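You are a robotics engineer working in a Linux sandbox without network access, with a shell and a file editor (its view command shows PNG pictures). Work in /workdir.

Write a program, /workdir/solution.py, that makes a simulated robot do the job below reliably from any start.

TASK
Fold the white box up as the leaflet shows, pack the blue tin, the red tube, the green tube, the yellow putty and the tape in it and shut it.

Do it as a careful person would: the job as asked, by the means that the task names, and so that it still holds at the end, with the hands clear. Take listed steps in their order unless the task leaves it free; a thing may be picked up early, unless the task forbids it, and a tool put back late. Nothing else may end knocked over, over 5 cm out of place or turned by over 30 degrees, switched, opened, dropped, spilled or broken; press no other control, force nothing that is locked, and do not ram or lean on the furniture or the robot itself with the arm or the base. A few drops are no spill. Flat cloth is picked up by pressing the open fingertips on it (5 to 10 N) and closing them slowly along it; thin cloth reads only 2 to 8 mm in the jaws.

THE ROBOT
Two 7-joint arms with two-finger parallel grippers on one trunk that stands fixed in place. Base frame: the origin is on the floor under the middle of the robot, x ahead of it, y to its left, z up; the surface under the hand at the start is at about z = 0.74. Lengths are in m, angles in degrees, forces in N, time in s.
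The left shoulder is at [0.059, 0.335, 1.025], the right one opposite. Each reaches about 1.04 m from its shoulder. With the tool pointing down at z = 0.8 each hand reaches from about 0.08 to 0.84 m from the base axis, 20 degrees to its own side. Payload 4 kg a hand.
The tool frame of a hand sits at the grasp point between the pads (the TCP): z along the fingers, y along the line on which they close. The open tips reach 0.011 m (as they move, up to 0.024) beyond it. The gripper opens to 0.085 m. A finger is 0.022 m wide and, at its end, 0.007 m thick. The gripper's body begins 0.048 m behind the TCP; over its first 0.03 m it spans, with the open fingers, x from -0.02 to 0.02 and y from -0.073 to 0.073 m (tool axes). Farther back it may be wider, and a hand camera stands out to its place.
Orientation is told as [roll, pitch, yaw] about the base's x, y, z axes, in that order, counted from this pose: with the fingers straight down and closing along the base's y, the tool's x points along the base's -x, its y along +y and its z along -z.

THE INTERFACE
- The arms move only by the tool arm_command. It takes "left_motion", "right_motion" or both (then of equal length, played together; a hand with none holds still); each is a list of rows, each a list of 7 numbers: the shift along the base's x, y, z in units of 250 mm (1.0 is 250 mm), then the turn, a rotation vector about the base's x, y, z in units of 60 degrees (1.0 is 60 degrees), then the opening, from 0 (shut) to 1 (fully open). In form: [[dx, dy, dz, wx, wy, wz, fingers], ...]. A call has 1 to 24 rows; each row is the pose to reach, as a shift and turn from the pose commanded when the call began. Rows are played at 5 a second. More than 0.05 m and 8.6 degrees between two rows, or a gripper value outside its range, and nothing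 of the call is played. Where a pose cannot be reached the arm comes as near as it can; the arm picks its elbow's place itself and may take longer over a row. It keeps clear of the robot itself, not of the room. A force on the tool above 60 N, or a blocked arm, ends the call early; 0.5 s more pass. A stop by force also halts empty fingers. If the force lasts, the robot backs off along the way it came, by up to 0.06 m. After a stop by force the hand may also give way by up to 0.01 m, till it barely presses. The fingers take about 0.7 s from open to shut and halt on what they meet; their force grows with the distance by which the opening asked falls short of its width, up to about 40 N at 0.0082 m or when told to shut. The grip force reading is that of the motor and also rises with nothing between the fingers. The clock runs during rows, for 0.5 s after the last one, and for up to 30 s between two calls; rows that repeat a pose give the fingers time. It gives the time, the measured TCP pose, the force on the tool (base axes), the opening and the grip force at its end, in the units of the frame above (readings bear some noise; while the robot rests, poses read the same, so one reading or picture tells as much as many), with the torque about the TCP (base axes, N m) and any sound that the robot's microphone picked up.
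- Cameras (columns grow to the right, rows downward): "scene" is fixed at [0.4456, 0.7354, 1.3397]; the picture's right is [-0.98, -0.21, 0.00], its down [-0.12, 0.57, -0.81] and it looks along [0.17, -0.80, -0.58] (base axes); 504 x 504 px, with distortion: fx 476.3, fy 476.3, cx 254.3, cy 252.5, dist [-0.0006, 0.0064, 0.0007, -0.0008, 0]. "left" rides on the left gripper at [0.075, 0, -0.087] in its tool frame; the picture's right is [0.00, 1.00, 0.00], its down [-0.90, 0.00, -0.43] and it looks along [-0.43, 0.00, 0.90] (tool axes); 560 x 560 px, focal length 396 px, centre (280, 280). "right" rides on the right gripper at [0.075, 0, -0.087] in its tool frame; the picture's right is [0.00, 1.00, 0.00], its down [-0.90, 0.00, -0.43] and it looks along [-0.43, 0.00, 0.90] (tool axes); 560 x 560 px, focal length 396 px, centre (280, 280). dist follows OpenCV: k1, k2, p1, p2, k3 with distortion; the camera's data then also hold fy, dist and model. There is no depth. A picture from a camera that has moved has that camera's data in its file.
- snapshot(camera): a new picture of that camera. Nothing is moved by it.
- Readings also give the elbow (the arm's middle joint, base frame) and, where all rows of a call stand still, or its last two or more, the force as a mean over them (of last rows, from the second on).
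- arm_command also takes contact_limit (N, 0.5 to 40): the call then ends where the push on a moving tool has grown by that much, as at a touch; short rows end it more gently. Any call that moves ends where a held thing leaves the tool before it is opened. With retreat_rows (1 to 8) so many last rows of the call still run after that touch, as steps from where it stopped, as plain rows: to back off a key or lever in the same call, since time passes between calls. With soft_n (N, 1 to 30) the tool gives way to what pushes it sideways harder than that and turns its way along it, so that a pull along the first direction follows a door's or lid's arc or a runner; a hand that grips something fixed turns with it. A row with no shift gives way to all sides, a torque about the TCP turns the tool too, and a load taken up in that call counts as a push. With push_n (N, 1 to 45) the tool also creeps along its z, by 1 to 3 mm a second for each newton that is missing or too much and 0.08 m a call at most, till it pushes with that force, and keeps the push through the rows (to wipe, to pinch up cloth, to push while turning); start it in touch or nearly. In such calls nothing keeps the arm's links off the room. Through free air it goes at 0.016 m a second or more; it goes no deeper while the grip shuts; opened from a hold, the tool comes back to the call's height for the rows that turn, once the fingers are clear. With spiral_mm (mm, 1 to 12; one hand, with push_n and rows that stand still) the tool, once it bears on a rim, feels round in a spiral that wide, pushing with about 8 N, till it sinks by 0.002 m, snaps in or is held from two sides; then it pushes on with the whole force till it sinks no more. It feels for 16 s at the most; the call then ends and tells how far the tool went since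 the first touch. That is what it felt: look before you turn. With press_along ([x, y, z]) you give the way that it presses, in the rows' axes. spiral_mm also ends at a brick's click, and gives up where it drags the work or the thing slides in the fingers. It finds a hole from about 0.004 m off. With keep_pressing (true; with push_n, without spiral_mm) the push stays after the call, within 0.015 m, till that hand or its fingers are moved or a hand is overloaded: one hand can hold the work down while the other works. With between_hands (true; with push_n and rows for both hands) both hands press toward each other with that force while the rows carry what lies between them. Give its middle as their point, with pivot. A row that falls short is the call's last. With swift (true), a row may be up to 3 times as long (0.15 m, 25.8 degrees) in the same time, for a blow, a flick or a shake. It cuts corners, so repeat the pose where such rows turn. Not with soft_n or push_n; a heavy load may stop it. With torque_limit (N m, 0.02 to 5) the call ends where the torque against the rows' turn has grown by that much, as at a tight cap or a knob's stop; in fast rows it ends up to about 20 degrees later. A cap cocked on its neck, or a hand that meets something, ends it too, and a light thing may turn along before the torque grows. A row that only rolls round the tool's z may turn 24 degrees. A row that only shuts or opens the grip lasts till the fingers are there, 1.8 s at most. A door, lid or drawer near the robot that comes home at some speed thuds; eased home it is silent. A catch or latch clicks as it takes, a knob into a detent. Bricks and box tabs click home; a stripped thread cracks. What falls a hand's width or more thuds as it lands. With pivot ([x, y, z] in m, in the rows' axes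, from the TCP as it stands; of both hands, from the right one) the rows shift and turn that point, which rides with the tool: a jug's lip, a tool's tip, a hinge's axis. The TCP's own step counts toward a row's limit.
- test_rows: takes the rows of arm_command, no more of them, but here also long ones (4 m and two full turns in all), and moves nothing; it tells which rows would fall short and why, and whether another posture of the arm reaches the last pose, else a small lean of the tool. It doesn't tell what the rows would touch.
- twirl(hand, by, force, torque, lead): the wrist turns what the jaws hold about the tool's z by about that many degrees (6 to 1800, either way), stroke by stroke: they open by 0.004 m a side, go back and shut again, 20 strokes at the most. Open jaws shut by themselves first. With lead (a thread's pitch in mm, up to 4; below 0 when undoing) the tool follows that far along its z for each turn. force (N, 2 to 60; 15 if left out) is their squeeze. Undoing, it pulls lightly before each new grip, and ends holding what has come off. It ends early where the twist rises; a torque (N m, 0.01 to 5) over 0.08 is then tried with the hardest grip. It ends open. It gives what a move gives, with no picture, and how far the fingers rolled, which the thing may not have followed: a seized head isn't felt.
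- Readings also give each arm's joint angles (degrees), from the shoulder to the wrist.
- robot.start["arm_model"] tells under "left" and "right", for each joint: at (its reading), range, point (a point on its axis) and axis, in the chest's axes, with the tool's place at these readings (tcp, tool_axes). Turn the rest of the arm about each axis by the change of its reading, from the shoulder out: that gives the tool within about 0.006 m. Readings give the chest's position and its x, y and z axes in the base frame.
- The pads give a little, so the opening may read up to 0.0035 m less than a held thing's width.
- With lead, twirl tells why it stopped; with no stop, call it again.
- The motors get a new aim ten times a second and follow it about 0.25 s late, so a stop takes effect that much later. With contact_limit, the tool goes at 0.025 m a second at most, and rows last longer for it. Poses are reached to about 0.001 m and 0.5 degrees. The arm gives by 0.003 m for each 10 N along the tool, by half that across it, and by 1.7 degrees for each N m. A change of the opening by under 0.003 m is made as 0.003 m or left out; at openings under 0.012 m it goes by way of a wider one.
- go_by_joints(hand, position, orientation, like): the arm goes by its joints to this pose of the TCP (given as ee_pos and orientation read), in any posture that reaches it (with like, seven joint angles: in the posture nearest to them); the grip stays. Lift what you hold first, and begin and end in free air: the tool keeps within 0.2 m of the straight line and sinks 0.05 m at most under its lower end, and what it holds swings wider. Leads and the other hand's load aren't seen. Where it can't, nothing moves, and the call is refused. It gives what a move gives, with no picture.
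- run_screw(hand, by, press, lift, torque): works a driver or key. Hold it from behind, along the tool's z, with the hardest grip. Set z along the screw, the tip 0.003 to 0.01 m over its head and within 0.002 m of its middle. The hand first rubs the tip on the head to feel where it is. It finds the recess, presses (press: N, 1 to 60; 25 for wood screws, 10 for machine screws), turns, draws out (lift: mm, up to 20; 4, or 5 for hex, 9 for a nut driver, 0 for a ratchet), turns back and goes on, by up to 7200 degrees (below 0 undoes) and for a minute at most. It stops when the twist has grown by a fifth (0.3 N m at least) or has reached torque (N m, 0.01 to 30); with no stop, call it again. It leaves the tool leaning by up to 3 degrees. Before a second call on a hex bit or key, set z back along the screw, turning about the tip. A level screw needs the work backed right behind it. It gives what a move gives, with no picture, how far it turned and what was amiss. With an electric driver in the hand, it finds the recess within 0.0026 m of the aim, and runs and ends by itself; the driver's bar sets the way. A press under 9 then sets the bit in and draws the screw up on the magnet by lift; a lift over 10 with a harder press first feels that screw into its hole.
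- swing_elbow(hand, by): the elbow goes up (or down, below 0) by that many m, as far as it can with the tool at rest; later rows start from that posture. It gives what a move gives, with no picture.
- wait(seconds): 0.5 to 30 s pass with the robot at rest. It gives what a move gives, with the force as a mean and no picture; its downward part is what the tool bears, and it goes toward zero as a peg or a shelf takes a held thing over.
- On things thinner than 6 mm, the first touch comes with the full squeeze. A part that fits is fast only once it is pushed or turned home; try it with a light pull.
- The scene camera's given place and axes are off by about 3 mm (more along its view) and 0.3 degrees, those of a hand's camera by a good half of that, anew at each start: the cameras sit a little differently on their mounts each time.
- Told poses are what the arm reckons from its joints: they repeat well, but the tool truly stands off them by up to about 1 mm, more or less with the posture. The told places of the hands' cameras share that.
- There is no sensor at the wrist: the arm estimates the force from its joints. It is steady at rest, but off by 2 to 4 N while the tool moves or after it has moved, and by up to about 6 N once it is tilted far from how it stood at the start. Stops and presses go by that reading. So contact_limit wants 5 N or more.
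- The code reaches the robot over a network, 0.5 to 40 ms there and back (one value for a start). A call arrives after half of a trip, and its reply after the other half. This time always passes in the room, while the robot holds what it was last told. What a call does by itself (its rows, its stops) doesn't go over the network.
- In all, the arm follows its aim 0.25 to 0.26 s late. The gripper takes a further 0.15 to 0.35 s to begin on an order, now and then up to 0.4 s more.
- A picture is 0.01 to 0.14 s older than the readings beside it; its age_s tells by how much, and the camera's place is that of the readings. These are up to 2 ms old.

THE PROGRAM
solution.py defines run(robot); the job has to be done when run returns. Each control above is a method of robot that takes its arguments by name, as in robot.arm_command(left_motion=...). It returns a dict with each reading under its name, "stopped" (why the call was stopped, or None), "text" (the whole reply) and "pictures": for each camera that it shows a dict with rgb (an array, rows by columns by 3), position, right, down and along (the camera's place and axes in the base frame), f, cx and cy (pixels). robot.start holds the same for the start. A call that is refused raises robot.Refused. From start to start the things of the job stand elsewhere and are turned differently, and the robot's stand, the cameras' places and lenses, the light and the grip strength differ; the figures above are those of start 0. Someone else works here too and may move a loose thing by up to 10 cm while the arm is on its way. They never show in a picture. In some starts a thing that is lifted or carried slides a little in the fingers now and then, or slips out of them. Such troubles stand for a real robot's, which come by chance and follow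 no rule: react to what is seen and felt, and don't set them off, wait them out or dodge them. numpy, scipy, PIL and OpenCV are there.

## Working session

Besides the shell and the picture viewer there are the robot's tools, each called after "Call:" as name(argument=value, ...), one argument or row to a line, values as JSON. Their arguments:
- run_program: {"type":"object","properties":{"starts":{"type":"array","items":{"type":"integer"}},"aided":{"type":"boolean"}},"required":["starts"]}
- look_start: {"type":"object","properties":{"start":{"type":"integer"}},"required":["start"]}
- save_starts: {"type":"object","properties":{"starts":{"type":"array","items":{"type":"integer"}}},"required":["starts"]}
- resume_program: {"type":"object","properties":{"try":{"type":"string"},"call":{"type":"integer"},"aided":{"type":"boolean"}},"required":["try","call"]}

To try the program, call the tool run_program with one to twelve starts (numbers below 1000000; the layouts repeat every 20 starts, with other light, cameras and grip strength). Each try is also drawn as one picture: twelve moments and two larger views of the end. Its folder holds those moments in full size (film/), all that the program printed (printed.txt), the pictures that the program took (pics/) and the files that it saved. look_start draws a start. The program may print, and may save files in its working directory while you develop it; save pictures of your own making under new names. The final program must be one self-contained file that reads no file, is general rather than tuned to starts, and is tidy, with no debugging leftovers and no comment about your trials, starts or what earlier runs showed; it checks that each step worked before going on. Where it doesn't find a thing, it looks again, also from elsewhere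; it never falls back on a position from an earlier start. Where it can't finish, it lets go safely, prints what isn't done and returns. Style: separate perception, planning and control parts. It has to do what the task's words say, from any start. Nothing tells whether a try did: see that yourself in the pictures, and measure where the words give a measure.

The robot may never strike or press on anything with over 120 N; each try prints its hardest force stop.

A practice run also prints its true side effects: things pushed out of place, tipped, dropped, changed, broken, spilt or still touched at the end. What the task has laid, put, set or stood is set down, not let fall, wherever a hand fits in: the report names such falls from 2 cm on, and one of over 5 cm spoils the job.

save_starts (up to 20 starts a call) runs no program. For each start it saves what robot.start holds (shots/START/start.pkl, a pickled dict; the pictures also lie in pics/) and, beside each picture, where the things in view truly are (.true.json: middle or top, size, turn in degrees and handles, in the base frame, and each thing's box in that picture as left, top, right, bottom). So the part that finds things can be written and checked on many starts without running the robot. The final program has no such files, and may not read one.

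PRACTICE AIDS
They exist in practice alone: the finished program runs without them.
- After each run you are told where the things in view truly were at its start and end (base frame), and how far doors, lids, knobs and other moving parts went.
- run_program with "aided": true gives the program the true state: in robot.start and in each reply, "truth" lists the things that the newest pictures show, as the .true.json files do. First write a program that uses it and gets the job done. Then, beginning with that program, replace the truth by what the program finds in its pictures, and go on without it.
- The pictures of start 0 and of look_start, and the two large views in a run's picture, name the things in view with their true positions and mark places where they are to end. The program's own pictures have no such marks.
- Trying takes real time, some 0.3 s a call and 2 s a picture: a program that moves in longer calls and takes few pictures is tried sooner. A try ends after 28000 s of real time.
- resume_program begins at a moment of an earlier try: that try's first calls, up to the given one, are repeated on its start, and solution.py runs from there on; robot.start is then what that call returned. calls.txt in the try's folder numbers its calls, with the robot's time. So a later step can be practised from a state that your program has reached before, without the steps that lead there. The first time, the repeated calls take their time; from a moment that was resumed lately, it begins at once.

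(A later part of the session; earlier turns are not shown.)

```bash
cd /workdir; cat src/50_job.py | head -420
```

```text
# ======================================================================================
# The job.  It is written for a lid that lies to the robot's right; else it is mirrored.
# ======================================================================================

OVER, OVER_LID, LOOKING = 75.0, 170.0, 260.0
HOLD_FORCE = 24.0


class Bench:
    """What is known of the table, the ways to find it out, and the small moves over it."""

    def __init__(self, robot):
        self.arms = Arms(robot)
        self.eyes = Eyes(self.arms)
        self.box = None
        self.edge = None
        self.ground = None
        self.things = {}

    @property
    def flat_stand(self):
        return Box(self.edge + 92, 15, 180)

    @property
    def tray_stand(self):
        return Box(max(self.edge + 108, 378), 85, 180)

    def lift(self, z=OVER, hands=HANDS):
        aim = self.arms.aim
        low = [hand for hand in hands if aim[hand].z < z - 1]
        if any(aim[hand].z < OVER for hand in low):
            self.arms.move(STEADY, **{hand: reaching(hand, aim[hand].raised(min(z, max(aim[hand].z, OVER))), 712) for hand in low})
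        if low and z > OVER:
            self.arms.move(**{hand: reaching(hand, aim[hand].raised(z)) for hand in low})

    def hover(self, z=OVER, **poses):
        """Up to height z, then across to over the poses.  The elbows are kept up, clear of the joints' ends."""
        self.lift(min(z, OVER_LID), list(poses))
        self.arms.move(**{hand: reaching(hand, pose.raised(z)) for hand, pose in poses.items()})
        for hand in poses:
            self.arms.raise_elbow(hand)

    def lean_over_edge(self, hand, pose, z):
        """Leans a hand toward the robot in stages, with the elbow kept up and so away from the trunk."""
        for share in (0.3, 0.7, 1.0):
            self.hover(z, **{hand: pose._replace(lean_x=pose.lean_x * share)})

    def hold(self, hand, u, v, lean):
        pose = self.box.pose(u, v, 0, AWAY[hand], lean)
        self.hover(**{hand: pose})
        self.arms.press(hand, pose, HOLD_FORCE)

    def regroup(self, station):
        """Takes both arms, whatever their posture, to a station."""
        for hand in HANDS:
            self.arms.untwist(hand, station.pose(hand))

    def views_from(self, station):
        self.hover(station.z, **{hand: station.pose(hand) for hand in HANDS})
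        return self.eyes.views()

    def views_of_box(self, turned=False):
        self.hover(LOOKING, **viewpoints(self.box, turned))
        return self.eyes.views()

    def survey(self):
        """Finds the table's edge, the blank, the things and the free ground, and the cameras' errors."""
        self.regroup(STATIONS[0])
        views = []
        for count, station in enumerate(STATIONS, 1):
            views += self.views_from(station)
            if count < 2:
                continue
            self.box, _, share = fit_box(views, rough_box(views, Box(500, 0, 0), range(0, 360, 5)))
            if share > 0.4 and table_edge(views[2::4] + views[3::4]) and all(find_thing(views, name) for name in THINGS):
                break
        else:
            raise Trouble('the blank, the edge of the table or one of the things is not to be seen')
        if abs(wrapped(self.box.yaw)) < 90:
            self.arms.mirror()
            self.box = Box(self.box.x, -self.box.y, 180 - self.box.yaw)
            views = [view.mirrored() for view in views]
        views += self.views_of_box(turned=True)
        self.regroup(STATIONS[1])
        views += self.views_of_box()
        self.box, self.eyes.mounts, _ = fit_box(views, self.box, HANDS)
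        views = [view.remounted(self.eyes.mounts[view.camera]) for view in views]
        self.edge = table_edge([view for view in views if view.axes[1, 0] < 0])
        self.things = {name: find_thing(views, name) for name in THINGS}
        self.ground = taken_ground(views, self.box, self.things.values())

    def look(self, folds=None):
        """Finds the box anew, with as much of the new folds as it shows, and any loose thing in sight."""
        for station in STATIONS:
            views = self.views_of_box()
            box = find_box(views, self.box, folds or {})
            if box:
                self.box = box
                self.things = {name: find_thing(views, name) or thing for name, thing in self.things.items()}
                return
            self.box = rough_box(views + self.views_from(station), self.box, range(90, 270, 5))
        raise Trouble('the box is not to be seen')

    def search(self, name):
        """Looks for a thing round the box, then all over the table."""
        for station in [None] + STATIONS:
            thing = find_thing(self.views_from(station) if station else self.views_of_box(), name)
            if thing:
                return thing
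        raise Trouble(f'the {name} is not to be seen')


class Carrying(Bench):
    """Picking and placing."""

    @property
    def zone(self):
        return work_zone(self.box, self.flat_stand, self.tray_stand)

    def room_round(self, name):
        """A map of the distance from anything but the thing itself."""
        walls = self.box.footprint([panel for panel in PANELS if self.box.outline(panel)[:, 2].max() > 10])
        return distances(self.ground | mapped(walls + [self.things[other].footprint() for other in THINGS if other != name]))

    def parking_plan(self, name):
        thing, room = self.things[name], self.room_round(name)
        turns = (0, 90, 180, 270) if name == 'yellow putty' else (0, 180)
        return plan_carry(thing, parking_places(thing, room, self.zone, self.edge), turns, True, room, self.box)

    def packing_plan(self, name):
        return plan_packing(self.things[name], self.room_round(name), self.box)

    def look_closely(self, hand, pose, name):
        """Finds a thing from over the pose; if glare or a wall hides part of it, from other sides."""
        pose = pose.opened(FULL_OPENING)
        self.arms.move(**{hand: [reaching(hand, pose.raised(100))] * 2})
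        thing = find_thing([self.eyes.view(hand)], name, self.things[name].z)
        for shift in ([-60, 0, 0], [0, 70, 0], [0, -70, 0]):
            if not thing:
                self.hover(OVER_LID, **{hand: pose.shifted(pose.axes @ shift)})
                thing = find_thing([self.eyes.view(hand)], name, self.things[name].z)
        return thing

    def approach(self, name, planner):
        """Brings a hand over the thing and gives the plan for it as it is seen from there, or None."""
        for _ in range(5):
            carry = planner(name)
            if not carry:
                return None
            hand, pose = carry.grip.hand, carry.grip.pose(carry.thing)
            self.hover(OVER_LID, **{OTHER[hand]: Pose(self.edge + 110, -470 * SIDE[hand], 0, -AWAY[hand], 0, 0, FULL_OPENING)})
            self.hover(OVER_LID, **{hand: pose.opened(FULL_OPENING)})
            thing = self.look_closely(hand, pose, name)
            self.things[name] = thing or self.search(name)
            carry = thing and planner(name)
            if carry and carry.grip.hand == hand and np.linalg.norm(np.subtract(carry.grip.pose(carry.thing), pose)[:4]) < 40:
                return carry
        raise Trouble(f'the {name} does not stay where it was seen')

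    def pick(self, carry):
        arms, hand = self.arms, carry.grip.hand
        pose, width = carry.grip.pose(carry.thing, carry.gap), carry.grip.width(carry.thing)
        above = [reaching(hand, pose.shifted(-pose.axes[:, 2] * back), 712) for back in (arms.aim[hand].z, 60, 28)]
        arms.move(**{hand: above})
        if arms.feel(hand, pose, 10) > 4:
            raise Trouble(f'the fingers did not get past the {carry.thing.name}')
        arms.jaws(hand, width - 12)
        if abs(arms.width(hand) - width) > 6:
            raise Trouble(f'the {carry.thing.name} is not in the jaws')
        arms.carrying = hand

    def set_down(self, carry):
        arms, hand = self.arms, carry.grip.hand
        width = arms.width(hand)
        path = [pose.opened(arms.aim[hand].opening) for pose in carry_path(carry, self.box)]
        goal = carry.grip.pose(carry.goal).opened(arms.aim[hand].opening)
        arms.move(STEADY, **{hand: path[0]})
        arms.move(25.0, **{hand: path + [goal.shifted(UP * 28)]})
        if arms.width(hand) < width - 5:
            raise Trouble(f'the {carry.thing.name} slipped out')
        short = arms.feel(hand, goal.shifted(-UP * 0.5), 8)
        arms.carrying = None
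        arms.jaws(hand, min(arms.width(hand) + 6, FULL_OPENING))
        self.things[carry.thing.name] = carry.goal._replace(z=carry.goal.z + (short if short > 9 else 0.0))
        self.lift(OVER, [hand])
        return goal

    def carry(self, name, planner):
        """Takes a thing where the planner wants it and looks at it there.  False if there is no plan."""
        carry = self.approach(name, planner)
        if not carry:
            return False
        self.pick(carry)
        goal = self.set_down(carry)
        self.things[name] = self.look_closely(carry.grip.hand, goal, name) or self.search(name)
        return True

    def clear_zone(self):
        """Moves the things out of the way that lie where the box is to be folded."""
        for _ in range(2 * len(THINGS)):
            zone = self.zone
            names = [name for name, thing in self.things.items() if lies_in(thing, zone)]
            if not any(self.carry(name, self.parking_plan) for name in names):
                return

    def pack(self, name):
        for _ in range(3):
            if not self.carry(name, self.packing_plan) and not self.carry(name, self.parking_plan):
                break
            if lies_in_box(self.things[name], self.box):
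                return
        raise Trouble(f'the {name} is not in the box')

    def check_packing(self):
        self.look()
        for name in THINGS:
            if not lies_in_box(self.things[name], self.box):
                self.pack(name)


class Folding(Carrying):
    """The folds."""

    def slide_to_edge(self):
        """Slides the blank until its near side overhangs the table's edge."""
        stand = self.flat_stand
        for _ in range(9):
            self.clear_zone()
            box = self.box
            goal = Box(stand.x, np.clip(box.y, stand.y - 8, stand.y + 8), stand.yaw)
            if abs(box.y - stand.y) < 22 and all(abs(box.point(0, v)[0] - goal.x) < 7 for v in (-100, 200)):
                return
            stage, plan = plan_slide(box, goal)
            self.hover(**{hand: path[0] for hand, (_, path) in plan.items()})
            for hand, (surface, path) in plan.items():
                self.arms.press(hand, path[0], 8 if surface else 4, surface)
            self.arms.move(STEADY, **{hand: [pose.raised(self.arms.aim[hand].z) for pose in path]
                                      for hand, (_, path) in plan.items()})
            self.arms.move(SLOW, **{hand: self.arms.aim[hand].shifted(stage.way(0 if surface else -4, 0) + UP * 4)
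                                    for hand, (surface, _) in plan.items()})
            self.box = stage
            self.look()
        raise Trouble('the blank does not come to the edge of the table')

    def crease(self, box, hand, name, place, depth, posture, top, dwell, first=0.0, floor=1.5, back=70.0):
        """Pushes a panel round its crease to the top angle, holds it there and lets it come back."""
        arms = self.arms
        posture = box.pose(0, 0, 0, *posture)
        path = fold_path(box, name, place, posture, depth, first, top, floor)
        start = outside(box, name, path[0])
        if floor < 0:
            self.lean_over_edge(hand, start, OVER)
        else:
            self.hover(**{hand: start})
        arms.move(STEADY, **{hand: [start, start] + path + [path[-1]] * 2})
        arms.wait(dwell)
        arms.move(STEADY, **{hand: fold_path(box, name, place, posture, depth, top, back, floor)})
        self.lift(hands=[hand])

    def tip_up(self, holder, hold, lifter, grip, name, angle):
        """Holds a flap down and lifts the rest of the blank by its overhanging edge."""
        box, arms = self.box, self.arms
        posture = box.pose(0, 0, 0, AWAY[lifter], (20, 0))
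        path = tip_path(box, name, grip, posture, steps(-2, angle, 3))
        start = path[0].shifted(box.way(14, 0))
        self.hover(**{holder: hold, lifter: start._replace(lean_x=0.0)})
        self.lean_over_edge(lifter, start, 45)
        arms.press(holder, hold, HOLD_FORCE)
        arms.move(STEADY, **{lifter: [start, start] + path + [path[-1]] * 2})
        arms.wait(8)
        middle = len(path) // 2
        arms.move(STEADY, **{lifter: path[:middle:-1]})
        eased = np.linspace(arms.aim[holder].z, CARD + 4, middle + 1)
        arms.move(STEADY, **{lifter: path[middle::-1], holder: [arms.aim[holder].raised(z) for z in eased]})
        arms.move(STEADY, **{lifter: start, holder: arms.aim[holder].shifted(UP * 15)})

    def scoop(self, box, hand, name, end, depth, top):
        """Pushes a low edge up and round with the pad of the leaning hand's outer finger.  Gives the path."""
        outward = PANELS[name].outward
        posture = box.pose(0, 0, 0, AWAY[hand], (0, 33 * outward[1]), 44)
        path = fold_path(box, name, PANELS[name].hinge, posture, depth, 0, top, end=end, scoop=True)
        start = path[0].shifted(box.way(*outward) * 12)
        self.hover(**{hand: start})
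        self.arms.move(STEADY, **{hand: [start, start] + path + path[-1:]})
        return path

    # ---- A flat edge gives the fingers no hold: these steps bend four creases so that the edges stand off the table.

    def loosen_wing(self):
        self.slide_to_edge()
        self.hover(left=self.box.pose(130, 45, 0, 180), right=self.box.pose(-10, 225, 0, -180, (-25, 12)))
        self.hold('right', -10, 225, (-25, 12))
        self.crease(self.box, 'left', 'near wing', (77.1, 198), 9, (180, (20, 0)), 62, 5, first=-8, floor=-40, back=10)
        self.hover(left=self.box.pose(130, 45, 0, 180, (15, 0)))

    def loosen_far_side(self):
        self.slide_to_edge()
        self.tip_up('right', self.box.pose(-98, 126, 0, -180, (2, 0), FULL_OPENING), 'left', 45, 'far side', 58)

    def loosen_flap(self):
        self.slide_to_edge()
        self.tip_up('right', self.box.pose(0, 277, 0, -180, (-10, 0)), 'left', 45, 'flap', 55)

    def loosen_inner_wall(self):
        self.slide_to_edge()
        self.tip_up('left', self.box.pose(0, -141, 0, 180, (-10, 0)), 'right', 30, 'inner wall', 58)

    # ---- the leaflet's steps

    def fold_sides(self):
        self.slide_to_edge()
        self.hover(left=self.box.pose(-12, -50, 0, 180, (-22, -12)), right=self.box.pose(130, 120, 0, -180))
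        self.hold('left', -12, -50, (-22, -12))
        self.crease(self.box, 'right', 'near side', (81.2, 10), 10, (-180, (20, 0)), 147, 30, first=-8, floor=-40)
        self.hover(left=self.box.pose(5, -40, 0, 180, (0, -22)), right=self.box.pose(40, 120, 0, -180, (0, 15)))
        self.hold('left', 5, -40, (0, -22))
        self.crease(self.box, 'right', 'far side', (-81.2, 40), 10, (-180, (-6, 18)), 147, 30)

    def sweep_ear(self, hand, name, sign, lean, first=-12, top=145):
        self.crease(self.box, hand, name, (sign * 96, np.sign(lean) * 72.7), 16, (AWAY[hand], (-2, lean)), top, 8, first)

    def fold_ears(self):
        self.hover(left=self.box.pose(5, -40, 0, 180, (0, -22)), right=self.box.pose(-100, 160, 0, -180))
        self.hold('left', 5, -40, (0, -22))
        for side, sign in (('far', -1), ('near', 1)):
            self.sweep_ear('right', side + ' back ear', sign, 5)
        self.hover(left=self.box.pose(0, -120, 0, 180, (-10, -8)), right=self.box.pose(0, 30, 0, -180, (-5, 33)))
        self.hold('right', 0, 30, (-5, 33))
        for side, sign in (('far', -1), ('near', 1)):
            self.sweep_ear('left', side + ' front ear', sign, -3)

    def roll_front(self):
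        """Raises the front wall and bends its top and the inner wall over."""
        box, arms = self.box, self.arms
        self.hover(left=box.pose(0, -180, 0, 180, (0, -33), 44), right=box.pose(0, 30, 0, -180, (-5, 33)))
        self.hold('right', 0, 30, (-5, 33))
        self.scoop(box, 'left', 'front wall', 'inner wall', 14, 40)
        stations = [(30, 40, -33, 40), (60, 45, -33, 30), (80, 50, -30, 24), (80, 70, -25, 20), (82, 95, -20, 0),
                    (84, 120, -10, 0), (84, 140, 0, 0), (84, 155, 5, 0)]
        for pair in zip(stations, stations[1:]):
            arms.move(STEADY, left=roll_path(box, pair, 11))
        arms.wait(5)
        arms.move(STEADY, left=roll_path(box, [stations[-1], (80, 120, -10, 0), (70, 100, -15, 0), (55, 80, -20, 0)], 11))
        self.lift(115, ['left'])

    def tuck_front(self):
        """Pinches the inner wall down against the front wall."""
        box, arms = self.box, self.arms
        rise = [behind_front(box, front) for front in steps(40, 90)]
        start = rise[0].shifted(box.way(0, -16))
        self.hover(115, left=start, right=box.pose(0, 30, 0, -180, (-5, 33)))
        self.hold('right', 0, 30, (-5, 33))
        arms.move(STEADY, left=[start] + rise + rise[-1:])
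        stations = [(92, -8, -33), (110, -14, -20), (130, -20, -5), (160, -22, 0), (178, -22, 0)]
        arms.move(3.0, left=tuck_path(box, stations[:1], 15))
        for pair in zip(stations, stations[1:]):
            path = tuck_path(box, pair, 15)
            arms.move(STEADY, left=path + path[-1:])
        if arms.width('left') > 13:
            raise Trouble('the inner wall did not go down')
        self.seat_tabs()

    def seat_tabs(self):
        """Presses on the pinched wall's top while the pinch is eased, until its tabs click into their slots."""
        box, arms = self.box, self.arms
        pinch = arms.aim['left'].opened(0)
        loose = pinch.opened(12.5).shifted(box.way(0, 1.5) + UP * 2)
        way = [box.pose(30, 45, 0, -180), box.pose(52, -20, 0, -180, (14, 0)), box.pose(52, -71, 0, -180, (20, -12))]
        for pose in way:
            self.hover(right=pose)
        arms.heard = ''
        arms.move(SLOW, left=[loose] * 4)
        for z in (38, 37, 36, 35):
            arms.move(3.0, right=[way[-1].raised(z)] * 2)
            arms.move(SLOW, left=[pinch] * 4)
            arms.move(SLOW, left=[loose] * 4)
            if 'click' in arms.heard:
                break
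        level = box.pose(52, -71, 58, -180, (20, 6))
        arms.move(SLOW, right=[way[-1].raised(58), level])
        arms.move(3.0, right=[level.raised(40)] * 3)
        self.hover(right=way[1])
        self.hover(right=box.pose(0, 160, 0, -180))
        arms.jaws('left', 25)

    def shift_tray(self):
        """Takes the tray by its front wall to where the hands have room all round the lid."""
        arms, goal = self.arms, self.tray_stand
        self.clear_zone()
        grip = self.box.pose(-42, -72.8, 24, 180, (-22, 0), 25)
        self.hover(left=grip)
        arms.move(STEADY, left=[grip] + [grip.opened(0)] * 3)
        arms.move(STEADY, left=goal.pose(-42, -72.8, 24, 180, (-22, 0), 0))
        arms.jaws('left', 25)
        self.box = Box(goal.x, goal.y, goal.yaw, self.box.folds)
        self.look()
        if np.linalg.norm(self.box.point(0, 200) - goal.point(0, 200)) > 20:
            raise Trouble('the tray did not come along')

    def square_back_ears(self):
        """An ear that has sprung back jams the back wall.  The sides now bear a firmer fold of the ears."""
        for side, sign in (('far', -1), ('near', 1)):
            self.hover(left=self.box.pose(-20 * sign, 10, 0, 180, (-6 * sign, -22)), right=self.box.pose(45 * sign, 130, 0, -180))
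            self.hold('left', -20 * sign, 10, (-6 * sign, -22))
            self.sweep_ear('right', side + ' back ear', sign, 13, 65, 153)

    def fold_back(self):
        self.square_back_ears()
        self.hover(left=self.box.pose(0, 10, 0, 180, (0, -22)), right=self.box.pose(0, 320, 0, -180, (0, 33), 44))
        self.hold('left', 0, 10, (0, -22))
        path = self.scoop(self.box, 'right', 'back wall', 'flap', 18, 103)
        way_back = path[:len(path) // 3:-3]
        self.arms.move(STEADY, right=way_back + [way_back[-1].shifted(self.box.way(0, 40))])
        self.lift(hands=['left'])

    def fold_lid_flaps(self):
        """Presses the lid back down to the table and folds its wings and its flap."""
        box, arms = self.box, self.arms
        hold = box.pose(0, 138, 0, 180, (-3, -24))
        path = [hold.at(box.folded({'back wall': back, 'lid': 0}).point(0, 140, 'lid') + UP * 6) for back in steps(75, 0)]
```

```bash
cd /workdir; sed -n 420,531p src/50_job.py; cat src/40_control.py
```

```text
        path = [hold.at(box.folded({'back wall': back, 'lid': 0}).point(0, 140, 'lid') + UP * 6) for back in steps(75, 0)]
        self.hover(left=path[0])
        arms.move(STEADY, left=path)
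        arms.press('left', hold, HOLD_FORCE)
        box = box.folded({'back wall': 0, 'lid': 0})
        self.crease(box, 'right', 'near wing', (77.1, 210), 9, (-180, (0, 9)), 148, 15)
        self.crease(box, 'right', 'far wing', (-77.1, 225), 9, (-180, (-4, 18)), 143, 15)
        way = self.scoop(box, 'right', 'flap', 'flap', 10, 105)
        arms.move(STEADY, right=way[:len(way) // 3:-1])
        self.hover(right=box.pose(0, 340, 0, -180, (0, 20)))
        arms.move(STEADY, left=path[::-1] + [box.pose(0, 45, z, 180, (0, 10)) for z in (60, 6)])

    def shut_lid(self):
        box, arms = self.box, self.arms
        stop = against(box, 'front wall', 0, -105, box.pose(0, 0, 0, 270, (0, -35)))
        stations = [(12, 0, 122, 38), (50, 0, 120, 35), (90, 0, 105, 32), (90, 15, 90, 30), (90, 32, 70, 28),
                    (90, 45, 58, 28), (90, 60, 55, 26)]
        path = [behind_lid(box, *row) for row in between(stations, 5)]
        ready = {'left': stop.shifted(box.way(0, -20)), 'right': path[0].shifted(box.way(0, 60))}
        self.hover(OVER_LID, **ready)
        arms.move(**ready)
        arms.move(STEADY, left=stop, right=path[0])
        arms.move(STEADY, right=path)
        arms.move(STEADY, right=[pad_at(path[-1].opened(opening), box.way(0, -1), path[-1].tip)
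                                 for opening in steps(0, 68, 5)] + [astride_hinge(box, 61)] * 2)
        start, away = on_flap(box, 64, 36, 22), stop.shifted(box.way(0, -45))
        arms.move(STEADY, left=[away, away.raised(start.z + 10), start.shifted(UP * 10), start])
        arms.move(STEADY, right=[astride_hinge(box, 65)] * 2)
        arms.move(SLOW, left=[on_flap(box, 65, flap, 22) for flap in (*steps(40, 108), 108)])
        for lid, flap in ((70, 107), (74, 105), (78, 102)):
            arms.move(SLOW, left=[on_flap(box, lid, flap, 22)] * 2, right=[astride_hinge(box, lid)] * 2)
        arms.move(SLOW, left=arms.aim['left'].shifted(box.way(0, -20) + UP * 10))
        for lid in (84, 88, 90):
            arms.move(SLOW, right=[astride_hinge(box, lid)] * 2)
        arms.move(STEADY, right=arms.aim['right'].shifted(box.way(0, 6) + UP * 4))


class Stage(NamedTuple):
    """A step, the angles at which it leaves the creases, how far short they may be, and the folds it hides."""
    title: str
    action: Callable
    folds: dict = {}
    slack: float = 15.0
    hidden: tuple = ()


class Job(Folding):
    """The steps in their order, each one checked and, if need be, done again."""

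    def let_go(self):
        """Sets down what a hand holds, and takes the hands off the work."""
        arms, hand = self.arms, self.arms.carrying
        arms.carrying = None
        if hand and arms.width(hand) > arms.aim[hand].opening + 5:
            arms.feel(hand, arms.aim[hand].raised(4), 8)
        arms.move(SLOW, **{hand: [pose.opened(min(arms.width(hand) + 12, FULL_OPENING))] * 3 for hand, pose in arms.aim.items()})
        for hand in HANDS:
            with suppress(Trouble):
                self.lift(LOOKING, [hand])

    def attempt(self, stage):
        for _ in range(3):
            try:
                stage.action()
                if stage.folds:
                    self.look(stage.folds)
                short = [name for name, angle in stage.folds.items()
                         if self.box.folds[name] < angle - stage.slack and name not in stage.hidden]
                if not short:
                    return
                trouble = Trouble('not folded far enough: ' + ', '.join(short))
            except Trouble as error:
                trouble = error
                self.let_go()
                self.regroup(STATIONS[1])
                self.look(stage.folds)
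        raise trouble

    def stages(self):
        sides = ['near side', 'far side']
        front_ears, back_ears = ['near front ear', 'far front ear'], ['near back ear', 'far back ear']
        front = ['front wall', 'wall top', 'inner wall']
        return [
            Stage('bend the near wing', self.loosen_wing, {'near wing': 34}),
            Stage('bend the far side', self.loosen_far_side, {'far side': 23, 'far wing': 22}),
            Stage('bend the flap', self.loosen_flap, {'flap': 17}, 10),
            Stage('bend the inner wall', self.loosen_inner_wall, {'inner wall': 17}, 10),
            Stage('fold the sides up', self.fold_sides, dict.fromkeys(sides, 86) | dict.fromkeys(front_ears + back_ears, -6)),
            Stage('fold the ears in', self.fold_ears, dict.fromkeys(sides + front_ears + back_ears, 83), 25),
            Stage('raise the front wall', self.roll_front, dict(zip(front, (50, 24, 67))), 20),
            Stage('tuck the front wall in', self.tuck_front, dict.fromkeys(front + sides + front_ears, 90), 10),
            Stage('move the tray', self.shift_tray),
            Stage('fold the back wall', self.fold_back, dict.fromkeys(back_ears, 89) | {'back wall': 35}),
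            Stage('fold the wings and the flap', self.fold_lid_flaps, {'back wall': 32, 'near wing': 88, 'far wing': 87, 'flap': 54}),
            *(Stage(f'pack the {name}', partial(self.pack, name)) for name in THINGS),
            Stage('see that all is packed', self.check_packing),
            Stage('shut the lid', self.shut_lid, {'back wall': 88, 'lid': 92, 'flap': 88}, 7, ('flap',)),
        ]


def run(robot):
    job = Job(robot)
    to_do = job.stages()
    try:
        job.survey()
        while to_do:
            job.attempt(to_do[0])
            del to_do[0]
    except Trouble as trouble:
        print(f'Stopped: {trouble}.  Not done:', ', '.join(stage.title for stage in to_do))
    else:
        print('The box is folded, packed and shut.')
# ======================================================================================
# Control
# ======================================================================================

FAST, STEADY, SLOW = 40.0, 12.0, 5.0
ARM_STIFFNESS = 2.7


class Trouble(Exception):
    """A step did not work."""


class Arms:
    """Moves the hands.  With mirror set, left and right are swapped for all callers."""

    def __init__(self, robot):
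        self.robot = robot
        self.reply = robot.start
        self.flip = np.ones(3)
        self.heard = ''
        self.carrying = None
        self.aim = {hand: self.measured(hand) for hand in HANDS}

    def mirror(self):
        self.flip = self.flip * [1, -1, 1]
        self.aim = {hand: Pose(p.x, -p.y, p.z, -p.yaw, p.lean_x, -p.lean_y, p.opening)
                    for hand, p in zip(HANDS, (self.aim['right'], self.aim['left']))}

    def real(self, hand):
        return hand if self.flip[1] > 0 else HANDS[1 - HANDS.index(hand)]

    def _call(self, control, **arguments):
        try:
            self.reply = getattr(self.robot, control)(**arguments)
        except self.robot.Refused as refusal:
            raise Trouble(f'the robot refused a move ({refusal})') from refusal
        self.heard += self.reply['text']

    def _reading(self, hand, name):
        return np.array(self.reply[f'{self.real(hand)}_{name}'])

    def force(self, hand):
        return self._reading(hand, 'contact_force') * self.flip

    def width(self, hand):
        return float(self._reading(hand, 'width')) * 1000

    def measured(self, hand):
        spin = Rotation.from_euler('xyz', self._reading(hand, 'orientation'), degrees=True).as_matrix()
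        spin = spin * np.outer(self.flip, self.flip)
        back = spin[:, 2]
        lean = back[:2] / max(np.hypot(*back[:2]), 1e-9) * np.degrees(np.arccos(min(back[2], 1.0)))
        level = Rotation.from_rotvec([lean[1], -lean[0], 0.0], degrees=True).as_matrix() @ spin
        middle = 125 if hand == 'left' else -125
        yaw = middle + wrapped(np.degrees(np.arctan2(level[1, 0], level[0, 0])) - middle)
        tip = self._reading(hand, 'ee_pos') * self.flip * 1000 - UP * TABLE_Z - back * TIP_REACH
        return Pose(*tip, yaw, *lean, min(self.width(hand), FULL_OPENING))

    def _row(self, hand, pose):
        start = self.aim[hand]
        shift = pose.tip - start.tip - (pose.axes - start.axes)[:, 2] * TIP_REACH
        spin = Rotation.from_matrix(pose.axes @ start.axes.T).as_rotvec(degrees=True)
        return [float(value) for value in (*shift * self.flip / 250, *spin * self.flip * self.flip[1] / 60,
                                           np.clip(pose.opening / FULL_OPENING, 0, 1))]

    def _rows(self, paths, speed):
        """Cuts the hands' paths into rows that are played together."""
        rows, now = [], dict(self.aim)
        for k in range(max(map(len, paths.values()))):
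            goal = {hand: path[min(k, len(path) - 1)] for hand, path in paths.items()}
            steps = {hand: np.subtract(goal[hand], now[hand]) for hand in goal}
            count = max(max(np.linalg.norm(s[:3]) / speed, np.linalg.norm(s[3:6]) / min(8.0, speed / 2), 1)
                        for s in steps.values())
            count = int(np.ceil(count - 1e-6))
            rows += [{hand: Pose(*(now[hand] + steps[hand] * i / count)) for hand in goal}
                     for i in range(1, count + 1)]
            now.update(goal)
        return rows

    def move(self, speed=FAST, **paths):
        """Takes the named hands through their poses, at so many mm a row."""
        paths = {hand: [path] if isinstance(path, Pose) else path for hand, path in paths.items()}
        rows = self._rows(paths, speed)
        while rows:
            count = int(np.ceil(len(rows) / np.ceil(len(rows) / 24)))
            resting = dict(self.aim)
            halted = self._play(rows[:count])
            if halted is None:
                rows = rows[count:]
            else:
                rest = [resting | row for row in rows[halted:]]
                rows = self._rows({hand: [row[hand] for row in rest] for hand in HANDS}, speed)

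    def feel(self, hand, pose, limit):
        """Moves a hand gently to the pose, or as far as it can before it pushes with that force."""
        self._play(self._rows({hand: [pose]}, SLOW), contact_limit=limit)
        return np.linalg.norm(self.aim[hand].tip - pose.tip)

    def _play(self, rows, **options):
        """One call.  Gives the row to go on from if card merely slid off the fingers."""
        motions = {self.real(hand) + '_motion': [self._row(hand, row[hand]) for row in rows]
                   for hand in rows[0]}
        self._call('arm_command', **motions, **options)
        self.aim.update(rows[-1])
        why = self.reply['stopped']
        if why or 'out of reach' in self.reply['text']:
            for hand in HANDS if why else rows[0]:
                self.aim[hand] = self.measured(hand).opened(self.aim[hand].opening)
            row = re.search(r'row (\d+).*held thing left', why or '')
            if row and not self.carrying:
                return min(int(row.group(1)), len(rows)) - 1
            if row or not (why and options):
                raise Trouble(why or 'a pose is out of reach')
        return None

    def jaws(self, hand, opening):
        self.move(**{hand: [self.aim[hand].opened(opening)] * 3})

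    def raise_elbow(self, hand):
        self._call('swing_elbow', hand=self.real(hand), by=0.15)

    def untwist(self, hand, pose):
        """Takes a hand through free air to the pose, with its arm in the posture that all the work needs."""
        spin = pose.axes @ np.diag([-1.0, 1.0, -1.0]) * np.outer(self.flip, self.flip)
        position = (pose.tip - pose.axes[:, 2] * TIP_REACH + UP * TABLE_Z) * self.flip / 1000
        self._call('go_by_joints', hand=self.real(hand), position=position.tolist(),
                   orientation=Rotation.from_matrix(spin).as_euler('xyz', degrees=True).tolist(),
                   like=[0, 10, -12, 92, 3, 74, float(wrist_turn(hand, pose))])
        self.aim[hand] = pose.opened(self.aim[hand].opening)

    def wait(self, seconds):
        self._call('wait', seconds=seconds)

    def press(self, hand, pose, force, surface=CARD):
        """Sets the fingertips on the surface under the pose and pushes with about that force."""
        touch = pose.raised(surface - finger_points(pose)[:, 2].min())
        self.move(STEADY, **{hand: touch.shifted(UP * 4)})
        free = self.force(hand)[2]
        self.move(3.0, **{hand: touch.shifted(-UP * force / ARM_STIFFNESS)})
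        missing = force - (self.force(hand)[2] - free)
        if abs(missing) > 0.25 * force:
            self.move(3.0, **{hand: self.aim[hand].shifted(-UP * np.clip(missing / ARM_STIFFNESS, -5, 5))})


class Eyes:
    """Takes pictures with the hand cameras, whose colours and mounts it gets to know."""

    def __init__(self, arms):
        self.arms = arms
        self.table = {}
        self.mounts = {camera: np.zeros(6) for camera in HANDS}

    def view(self, hand):
        camera = self.arms.real(hand)
        picture = self.arms.robot.snapshot(camera=camera)['pictures'][camera]
        if camera not in self.table:
            self.table[camera] = table_colour(picture)
        return View(picture, self.arms.flip, self.table[camera], camera).remounted(self.mounts[camera])

    def views(self):
        self.arms.wait(0.5)
        return [self.view(hand) for hand in HANDS]
```

```bash
cd /workdir; cat src/30_planning.py
```

```text
# ======================================================================================
# Planning
# ======================================================================================

def fold_path(box, name, place, hand, depth, first, last, floor=1.5, end=None, scoop=False):
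    """Poses in which the fingers push a panel round its crease, from one angle to another.

    place is a point (u, v) on the crease, and end the outermost panel that goes along.  The
    fingers' leading corner runs depth inside the free edge; while that edge is low they
    rise from the floor with it.  With scoop, the pad of the outer finger does the pushing.
    """
    panel = PANELS[name]
    rotation, _ = box.frame(panel.parent)
    hinge, outward, onward = box.point(*place, panel.parent), rotation @ [*panel.outward, 0.0], rotation @ UP
    plane = np.array([outward, onward])
    edge = max((box.outline(end or name) - hinge) @ plane.T, key=np.linalg.norm)
    length = np.linalg.norm(edge)
    points = finger_points(hand)
    if scoop:
        points = points[points @ hand.axes[:, 1] * (hand.axes[:, 1] @ outward) > 0]
    tips = points[points @ hand.axes[:, 2] > -tip_setback(hand.opening) - 0.1]
    lying = onward[2] > 0.5
    corner = (tips[np.argmin(tips @ outward)] if lying else tips.mean(axis=0)) @ plane.T @ plane
    poses = []
    for angle in steps(first, last, 350 / length):
        cos, sin = heading(angle)
        along, ahead = outward * cos + onward * sin, onward * cos - outward * sin
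        on_panel = (points - corner) @ along <= depth - 2
        lead = ((points - corner) @ ahead)[on_panel].max() + CARD / 2
        tip = hinge + along * (length - depth) - ahead * lead - corner
        risen = 0.7 * max(length * sin - edge[1], 0.0) if lying and floor > 0 and angle < 60 else 0.0
        low = floor + risen - tip[2] - points[:, 2].min()
        poses.append(hand.at(tip + hand.axes[:, 2] * max(low, 0.0) / hand.axes[2, 2]))
    return poses


def outside(box, name, pose, margin=6.0):
    """The pose moved away from the panel, so that the fingers can sink past its edge."""
    panel = PANELS[name]
    rotation, _ = box.frame(panel.parent)
    away = rotation @ [*panel.outward, 0.0]
    if name.endswith('ear'):
        away = -rotation @ UP
    away = unit(away * [1, 1, 0])
    overlap = (box.outline(name) @ away).max() - ((finger_points(pose) + pose.tip) @ away).min()
    return pose.shifted(away * max(overlap + margin, 0.0))


def tip_path(box, name, grip, hand, angles):
    """Poses in which a leaning finger lifts the near side's edge (at v = grip) round a flap's crease."""
    panel = PANELS[name]
    hinge = box.point(*panel.hinge)
    axis = np.cross(UP, box.way(*panel.outward))
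    edge = box.point(130.0, grip)
    poses = []
    for angle in angles:
        tilt = turn(axis, angle)
        touch = hinge + tilt @ (edge - hinge)
        inward = hand.axes[:, 0] * -np.sign(hand.axes[:, 0] @ box.way(1, 0))
        poses.append(hand.at(touch - inward * 11.0 + hand.axes[:, 2] * 20.0))
    return poses


def pad_at(pose, side, point):
    """The pose moved so that the pad's tip of the finger on that side is at the point."""
    across = pose.axes[:, 1] * np.sign(pose.axes[:, 1] @ side)
    return pose.at(point - across * pose.opening / 2 + pose.axes[:, 2] * tip_setback(pose.opening))


def inner_wall_point(box, front, bend, depth, u=0.0):
    """A point on the inner wall's outer face, with the front wall up and the rest bent over."""
    top = np.interp(bend, (20, 45, 95, 155, 180), (2, 10, 18, 20, 50))
    box = box.folded({'front wall': front, 'wall top': top, 'inner wall': bend - top})
    return box.point(u, -178 + depth, 'inner wall') - box.frame('inner wall')[0] @ UP * CARD / 2


def roll_path(box, stations, depth):
    """The outer finger rolls the front wall's top over.  Stations: front, bend, lean, opening."""
    return [pad_at(box.pose(0, 0, 0, 180, (0, lean), opening), box.way(0, -1),
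                   inner_wall_point(box, front, bend, depth))
            for front, bend, lean, opening in between(stations)]


def behind_front(box, front):
    """The open hand astride the front wall's bent top, with its outer fingertip against the wall."""
    box = box.folded({'front wall': front})
    spot = box.point(-42, -112, 'front wall') - box.frame('front wall')[0] @ UP * CARD / 2
    return pad_at(box.pose(0, 0, 0, 180, (-8, -38), 80), box.way(0, -1), spot)


def tuck_path(box, stations, depth):
    """The outer finger backs the upright front wall while the other one presses the inner wall down.

    Stations: the inner wall's bend, and the hand's lean along u and v.
    """
    wall = box.folded({'front wall': 90}).point(-42, -112, 'front wall') - box.way(0, CARD / 2)
    poses = []
    for bend, *lean in between(stations):
        pose = box.pose(0, 0, 0, 180, lean)
        point = inner_wall_point(box, 90, bend, depth, -42)
        inward = pose.axes[:, 1] * np.sign(pose.axes[:, 1] @ box.way(0, 1))
        poses.append(pad_at(pose.opened((point - wall) @ box.way(0, 1) / (inward @ box.way(0, 1))), inward, point))
    return poses


def against(box, name, u, v, hand):
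    """The hand's pose with its fingers against the panel's outer face, their tips over (u, v)."""
    rotation, _ = box.frame(name)
    along, inward = rotation @ [*PANELS[name].outward, 0.0], rotation @ UP
    spot = box.point(u, v, name)
    points = finger_points(hand)
    on_panel = points @ along <= ((box.outline(name) - spot) @ along).max()
    return hand.at(spot - inward * ((points[on_panel] @ inward).max() + CARD / 2))


def behind_lid(box, back, lid, reach, lean):
    """The shut fingers against the lid's outer face, so far from its hinge."""
    hand = box.pose(0, 0, 0, -180, (0, lean))
    return against(box.folded({'back wall': back, 'lid': lid}), 'lid', 0, 124.3 + reach, hand)


def astride_hinge(box, lid, opening=62.0):
    """The open hand with one pad behind the back wall and the other fingertip on the lid."""
    slope = heading(90 - lid)
    drop = 13.0
    reach = np.sqrt(opening ** 2 - (drop * slope[0]) ** 2) - drop * slope[1]
    lean = np.degrees(np.arctan2(drop + reach * slope[1], reach * slope[0]))
    behind = box.folded({'back wall': 90}).point(0, 124.3 - drop + CARD / 2, 'back wall') + box.way(0, CARD / 2)
    return pad_at(box.pose(0, 0, 0, -180, (0, lean), opening), box.way(0, 1), behind)


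def on_flap(box, lid, flap, reach):
    """The shut fingers with their leading edge on the flap's outer face."""
    box = box.folded({'back wall': 90, 'lid': lid, 'flap': flap})
    hand = box.pose(0, 0, 0, 270, (0, -22))
    leading = hand.axes[:, 0] * np.sign(hand.axes[:, 0] @ box.way(0, 1)) * 11.0
    return hand.at(box.point(0, 266.6 + reach, 'flap') - box.frame('flap')[0] @ UP * CARD / 2 - leading)


def between(stations, size=8.0):
    """The rows of a table with rows put in between, so that no value jumps by more than size."""
    rows = [np.array(stations[0], float)]
    for station in stations[1:]:
        count = int(np.ceil(np.abs(station - rows[-1]).max() / size))
        rows += list(np.linspace(rows[-1], station, count + 1)[1:])
    return rows


def steps(first, last, size=8.0):
    return np.linspace(first, last, int(np.ceil(abs(last - first) / size)) + 1)


# ---- reach

def stretch(hand, pose):
    """The distance from the shoulder to the wrist."""
    return np.linalg.norm(pose.tip - pose.axes[:, 2] * WRIST_BACK - [59, 335 * SIDE[hand], 285])


def wrist_turn(hand, pose):
    """The last joint's angle, roughly, while the elbow is up."""
    return 177 - pose.yaw * SIDE[hand] + np.degrees(np.arctan2(pose.y * SIDE[hand] - 335, pose.x - 59))


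def in_reach(hand, pose):
    return 270 < stretch(hand, pose) < 712 and -125 < wrist_turn(hand, pose) < 170 and pose.yaw * SIDE[hand] < 275


def reaching(hand, pose, reach=700):
    """The pose, leaning toward the shoulder as far as it must to be in reach."""
    toward = unit([59 - pose.x, 335 * SIDE[hand] - pose.y]) * 2
    for _ in range(25):
        if stretch(hand, pose) > reach:
            pose = pose._replace(lean_x=pose.lean_x + toward[0], lean_y=pose.lean_y + toward[1])
    return pose


# ---- looking

class Station(NamedTuple):
    """A place from which the left hand's camera sees much of the table; the right hand's is opposite."""
    x: float
    y: float
    z: float
    yaw: float
    lean: float

    def pose(self, hand):
        return Pose(self.x, self.y * SIDE[hand], self.z, self.yaw * SIDE[hand], self.lean, 0, FULL_OPENING)


STATIONS = [Station(470, 260, 330, 0, -12), Station(440, 260, 300, 180, 0), Station(470, 430, 330, 22, -12),
            Station(440, 430, 300, 180, 0), Station(540, 160, 300, 0, -20), Station(440, 160, 300, 180, 0)]


def viewpoints(box, turned):
    """For each hand, a pose over its half of the box; turned round, the cameras' errors show."""
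    v = [box.local(corner)[1] for name in PANELS for corner in box.outline(name)]
    middle = (min(v) + max(v)) / 2
    yaw, way = (0, -1) if turned else (180, 1)
    poses = {'left': box.pose(0, middle - 95, 0, yaw, (4 * way, 0), FULL_OPENING),
             'right': box.pose(-25 * way, middle + 95, 0, -yaw, (0, 0), FULL_OPENING)}
    return {hand: pose._replace(yaw=pose.yaw + SIDE[hand] * max(wrist_turn(hand, pose) - 168, 0))
            for hand, pose in poses.items()}


# ---- sliding the blank

CORNERS = {'left': (-89, -146), 'right': (-80.5, 278)}
DRAG_SPOTS = {'left': (-10, -100), 'right': (-10, 225)}


def on_the_way(box, goal, share):
    return Box(box.x + share * (goal.x - box.x), box.y + share * (goal.y - box.y),
               box.yaw + share * wrapped(goal.yaw - box.yaw), box.folds)


def plan_slide(box, goal):
    """The next stage on the blank's way, and for each hand the height of what it bears on and its path.

    A hand pushes in a corner of the far edge if its end of the blank is to come nearer.  Else it
    drags that end by friction, and then the blank lags behind the finger.
    """
    shifts = {hand: goal.point(*spot) - box.point(*spot) for hand, spot in DRAG_SPOTS.items()}
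    inward, along = on_the_way(box, goal, 0.5).frame()[0].T[:2]
    dragging = [hand for hand, shift in shifts.items() if shift @ inward < 0.4 * abs(shift @ along) - 3]
    stage = on_the_way(box, goal, min([1.0] + [100 / np.linalg.norm(shifts[hand]) for hand in dragging]))
    plan = {}
    for hand in HANDS:
        u, v = DRAG_SPOTS[hand] if hand in dragging else CORNERS[hand]
        shift = stage.point(u, v) - box.point(u, v)
        slip = 0.4 * shift + 6 * unit(shift) if hand in dragging else box.way(5, 0)
        first = -slip / 2 if hand in dragging else -slip
        path = [on_the_way(box, stage, share).pose(u, v, 0, AWAY[hand]).shifted(first + share * slip)
                for share in np.linspace(0, 1, 7)]
        lean = max((reaching(hand, pose)[4:6] for pose in path), key=np.linalg.norm)
        plan[hand] = CARD if hand in dragging else 0.0, [Pose(*pose[:4], *lean) for pose in path]
    return stage, plan


# ---- picking and placing

SLOTS = {'blue tin': (18, -35), 'red tube': (22, 17), 'green tube': (22, 55), 'yellow putty': (-49, 39), 'tape': (-47, -21)}


class Grip(NamedTuple):
    """How a hand holds a thing: its turn against the thing, and its lean in the thing's frame."""
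    hand: str
    turn: float
    lean: tuple = (0, 0)

    def width(self, thing):
        if 'tube' in thing.name:
            return 21.0
        return thing.kind.length if self.turn % 180 == 90 else thing.kind.width

    def pose(self, thing, gap=0.0):
        """The hand at the thing, with so much gap on either side of it."""
        width, middle = self.width(thing), 130 * SIDE[self.hand]
        x, y, _ = thing.placed(np.array([16.0 if 'tube' in thing.name else 0.0, 0, 0]))
        lean = turn(UP, thing.yaw)[:2, :2] @ self.lean
        pose = Pose(x, y, 0, middle + wrapped(thing.yaw + self.turn - middle), *lean, width)
        low = finger_points(pose.opened(width - 3))[:, 2].min()
        return pose.raised(thing.z + 4 - low).opened(min(width + 2 * gap, FULL_OPENING))


class Carry(NamedTuple):
    """A way to take a thing to its goal; gap is the room between each open jaw and the thing."""
    thing: Thing
    goal: Thing
    grip: Grip
    gap: float


def grips(thing, turns, leaning):
    """For each hand and turn, the most upright grip that reaches the thing."""
    leans = [(along, across) for along in (0, 9, -9, 18, -18, 28, -28) for across in (0, 7, -7)] if leaning else [(0, 0)]
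    for hand in HANDS:
        for spin in turns:
            options = (Grip(hand, spin, tuple(turn(UP, spin)[:2, :2] @ lean)) for lean in leans)
            yield from islice((grip for grip in options if in_reach(hand, grip.pose(thing).shifted(UP * 30))), 1)


def box_points(box):
    return np.vstack([RIMS[name][:, 0] @ box.frame(name)[0].T + box.frame(name)[1] for name in PANELS])


def room_for(pose, room, box):
    """Whether the fingers keep off whatever lies around, and the hand off the box."""
    fingers = finger_points(pose) + pose.tip
    return (sample(room, fingers[fingers[:, 2] < 26, :2] - MAP_ORIGIN).min() > 2
            and cdist(hand_points(pose), box_points(box)).min() > 10)


def plan_carry(thing, goals, turns, leaning, room, box, suits=lambda hand, pose: True):
    """A way to the first of the goals that can be reached with the hand in a pose that suits, or None."""
    ways_round = [thing._replace(yaw=yaw) for yaw in (0, 30, -30, 60, -60, 90)] if thing.name == 'tape' else [thing]
    options = []
    for start in ways_round:
        for grip in grips(start, turns, leaning):
            options += [(start, grip, gap) for gap in (12, 8, 5) if room_for(grip.pose(start, gap), room, box)][:1]
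    options.sort(key=lambda option: (np.hypot(*option[1].lean) // 4, option[2] < 8, -SIDE[option[1].hand] * thing.y,
                                     abs(option[1].pose(option[0]).yaw - 160 * SIDE[option[1].hand])))
    for start, grip, gap in options:
        for goal in goals:
            if in_reach(grip.hand, grip.pose(goal).shifted(UP * 60)) and suits(grip.hand, grip.pose(goal)):
                return Carry(start, goal, grip, gap)
    return None


def plan_packing(thing, room, box):
    """A way to the thing's place in the box, or None.  The tubes' caps point away from the robot."""
    x, y, _ = box.point(*SLOTS[thing.name])
    goals = [Thing(thing.name, x, y, box.yaw - spin, CARD) for spin in ((180,) if 'tube' in thing.name else (180, 0))]
    turns = (90, 270) if thing.name == 'blue tin' else (0, 180)
    return plan_carry(thing, goals, turns, False, room, box,
                      lambda hand, pose: 75 < pose.yaw * SIDE[hand] < 195)


def carry_path(carry, box):
    """Poses that take the thing low over the table, round behind the raised lid, and over the box's walls."""
    start, end = carry.grip.pose(carry.thing), carry.grip.pose(carry.goal)
    corners = [start.tip, end.tip]
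    first, last = box.local(start.tip), box.local(end.tip)
    if box.folds['back wall'] > 10 and first[1] > 130 > last[1]:
        u = -163 if 'tube' in carry.thing.name else -150
        corners[1:1] = [box.point(u, first[1]), box.point(u, max(last[1], 90))]
    places = np.array(between([corner[:2] for corner in corners], 20))
    load = (carry.thing.underside() - start.tip) @ start.axes
    walls = box_points(box)
    poses = [reaching(carry.grip.hand, Pose(*place, start.z + 30, *rest, start.opening), 712).raised(start.z)
             for place, rest in zip(places, np.linspace(start[3:6], end[3:6], len(places)))]
    rises = []
    for pose in poses:
        points = np.vstack([load @ pose.axes.T + pose.tip, finger_points(pose)[::8] + pose.tip, hand_points(pose)])
        over = cdist(points[:, :2], walls[:, :2]) < 22
        rises.append(np.max((walls[:, 2] + 9 - points[:, 2:])[over], initial=30.0))
    return [pose.shifted(UP * max(rises[max(k - 1, 0):k + 2])) for k, pose in enumerate(poses)]


def work_zone(box, flat, tray):
    """A map of the table that the box and the fingers will pass over."""
    way = [cv2.convexHull(np.vstack(on_the_way(box, flat, share).footprint()).astype(np.float32))[:, 0]
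           for share in np.linspace(0, 1, 12)]
    scoops = [np.array([stand.point(u, v)[:2] for u, v in _strip(0, end, 25)]) for stand, end in ((flat, -235), (tray, 365))]
    folding = flat.footprint() + tray.footprint(['base', 'lid', 'far wing', 'flap']) + scoops
    return (grown(mapped(way), 8) | grown(mapped(folding), 32)).astype(np.uint8)


def parking_places(thing, room, zone, edge):
    """Free places for the thing within easy reach, the nearest first."""
    radius = np.hypot(thing.kind.length, thing.kind.width) / 2
    spots = np.array([(x, y) for x in np.arange(edge + 70, 780, 12) for y in np.arange(-560, 561, 12)])
    free = (sample(room, spots - MAP_ORIGIN) > radius + 16) & (np.hypot(spots[:, 0] - 59, abs(spots[:, 1]) - 335) < 670)
    spots = sorted(spots[free], key=lambda spot: np.hypot(spot[0] - thing.x, spot[1] - thing.y))
    period = {'red tube': 360, 'green tube': 360, 'tape': None}.get(thing.name, 180)
    yaw = thing.yaw - np.clip(wrapped(thing.yaw, period), -120, 120) if period else 0.0
    places = (Thing(thing.name, x, y, yaw) for x, y in spots)
    return list(islice((place for place in places if not lies_in(place, zone, 10)), 150))


def lies_in(thing, zone, margin=0.0):
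    return sample(zone, thing.underside(margin)[:, :2] - MAP_ORIGIN).any()


def lies_in_box(thing, box):
    """Whether the thing lies inside the walls, out of the way of the lid's wings and flap."""
    u, v, _ = np.array([box.local(point) for point in thing.underside()]).T
    return np.abs(u).max() < 76 and -66 < v.min() and v.max() < 78
```

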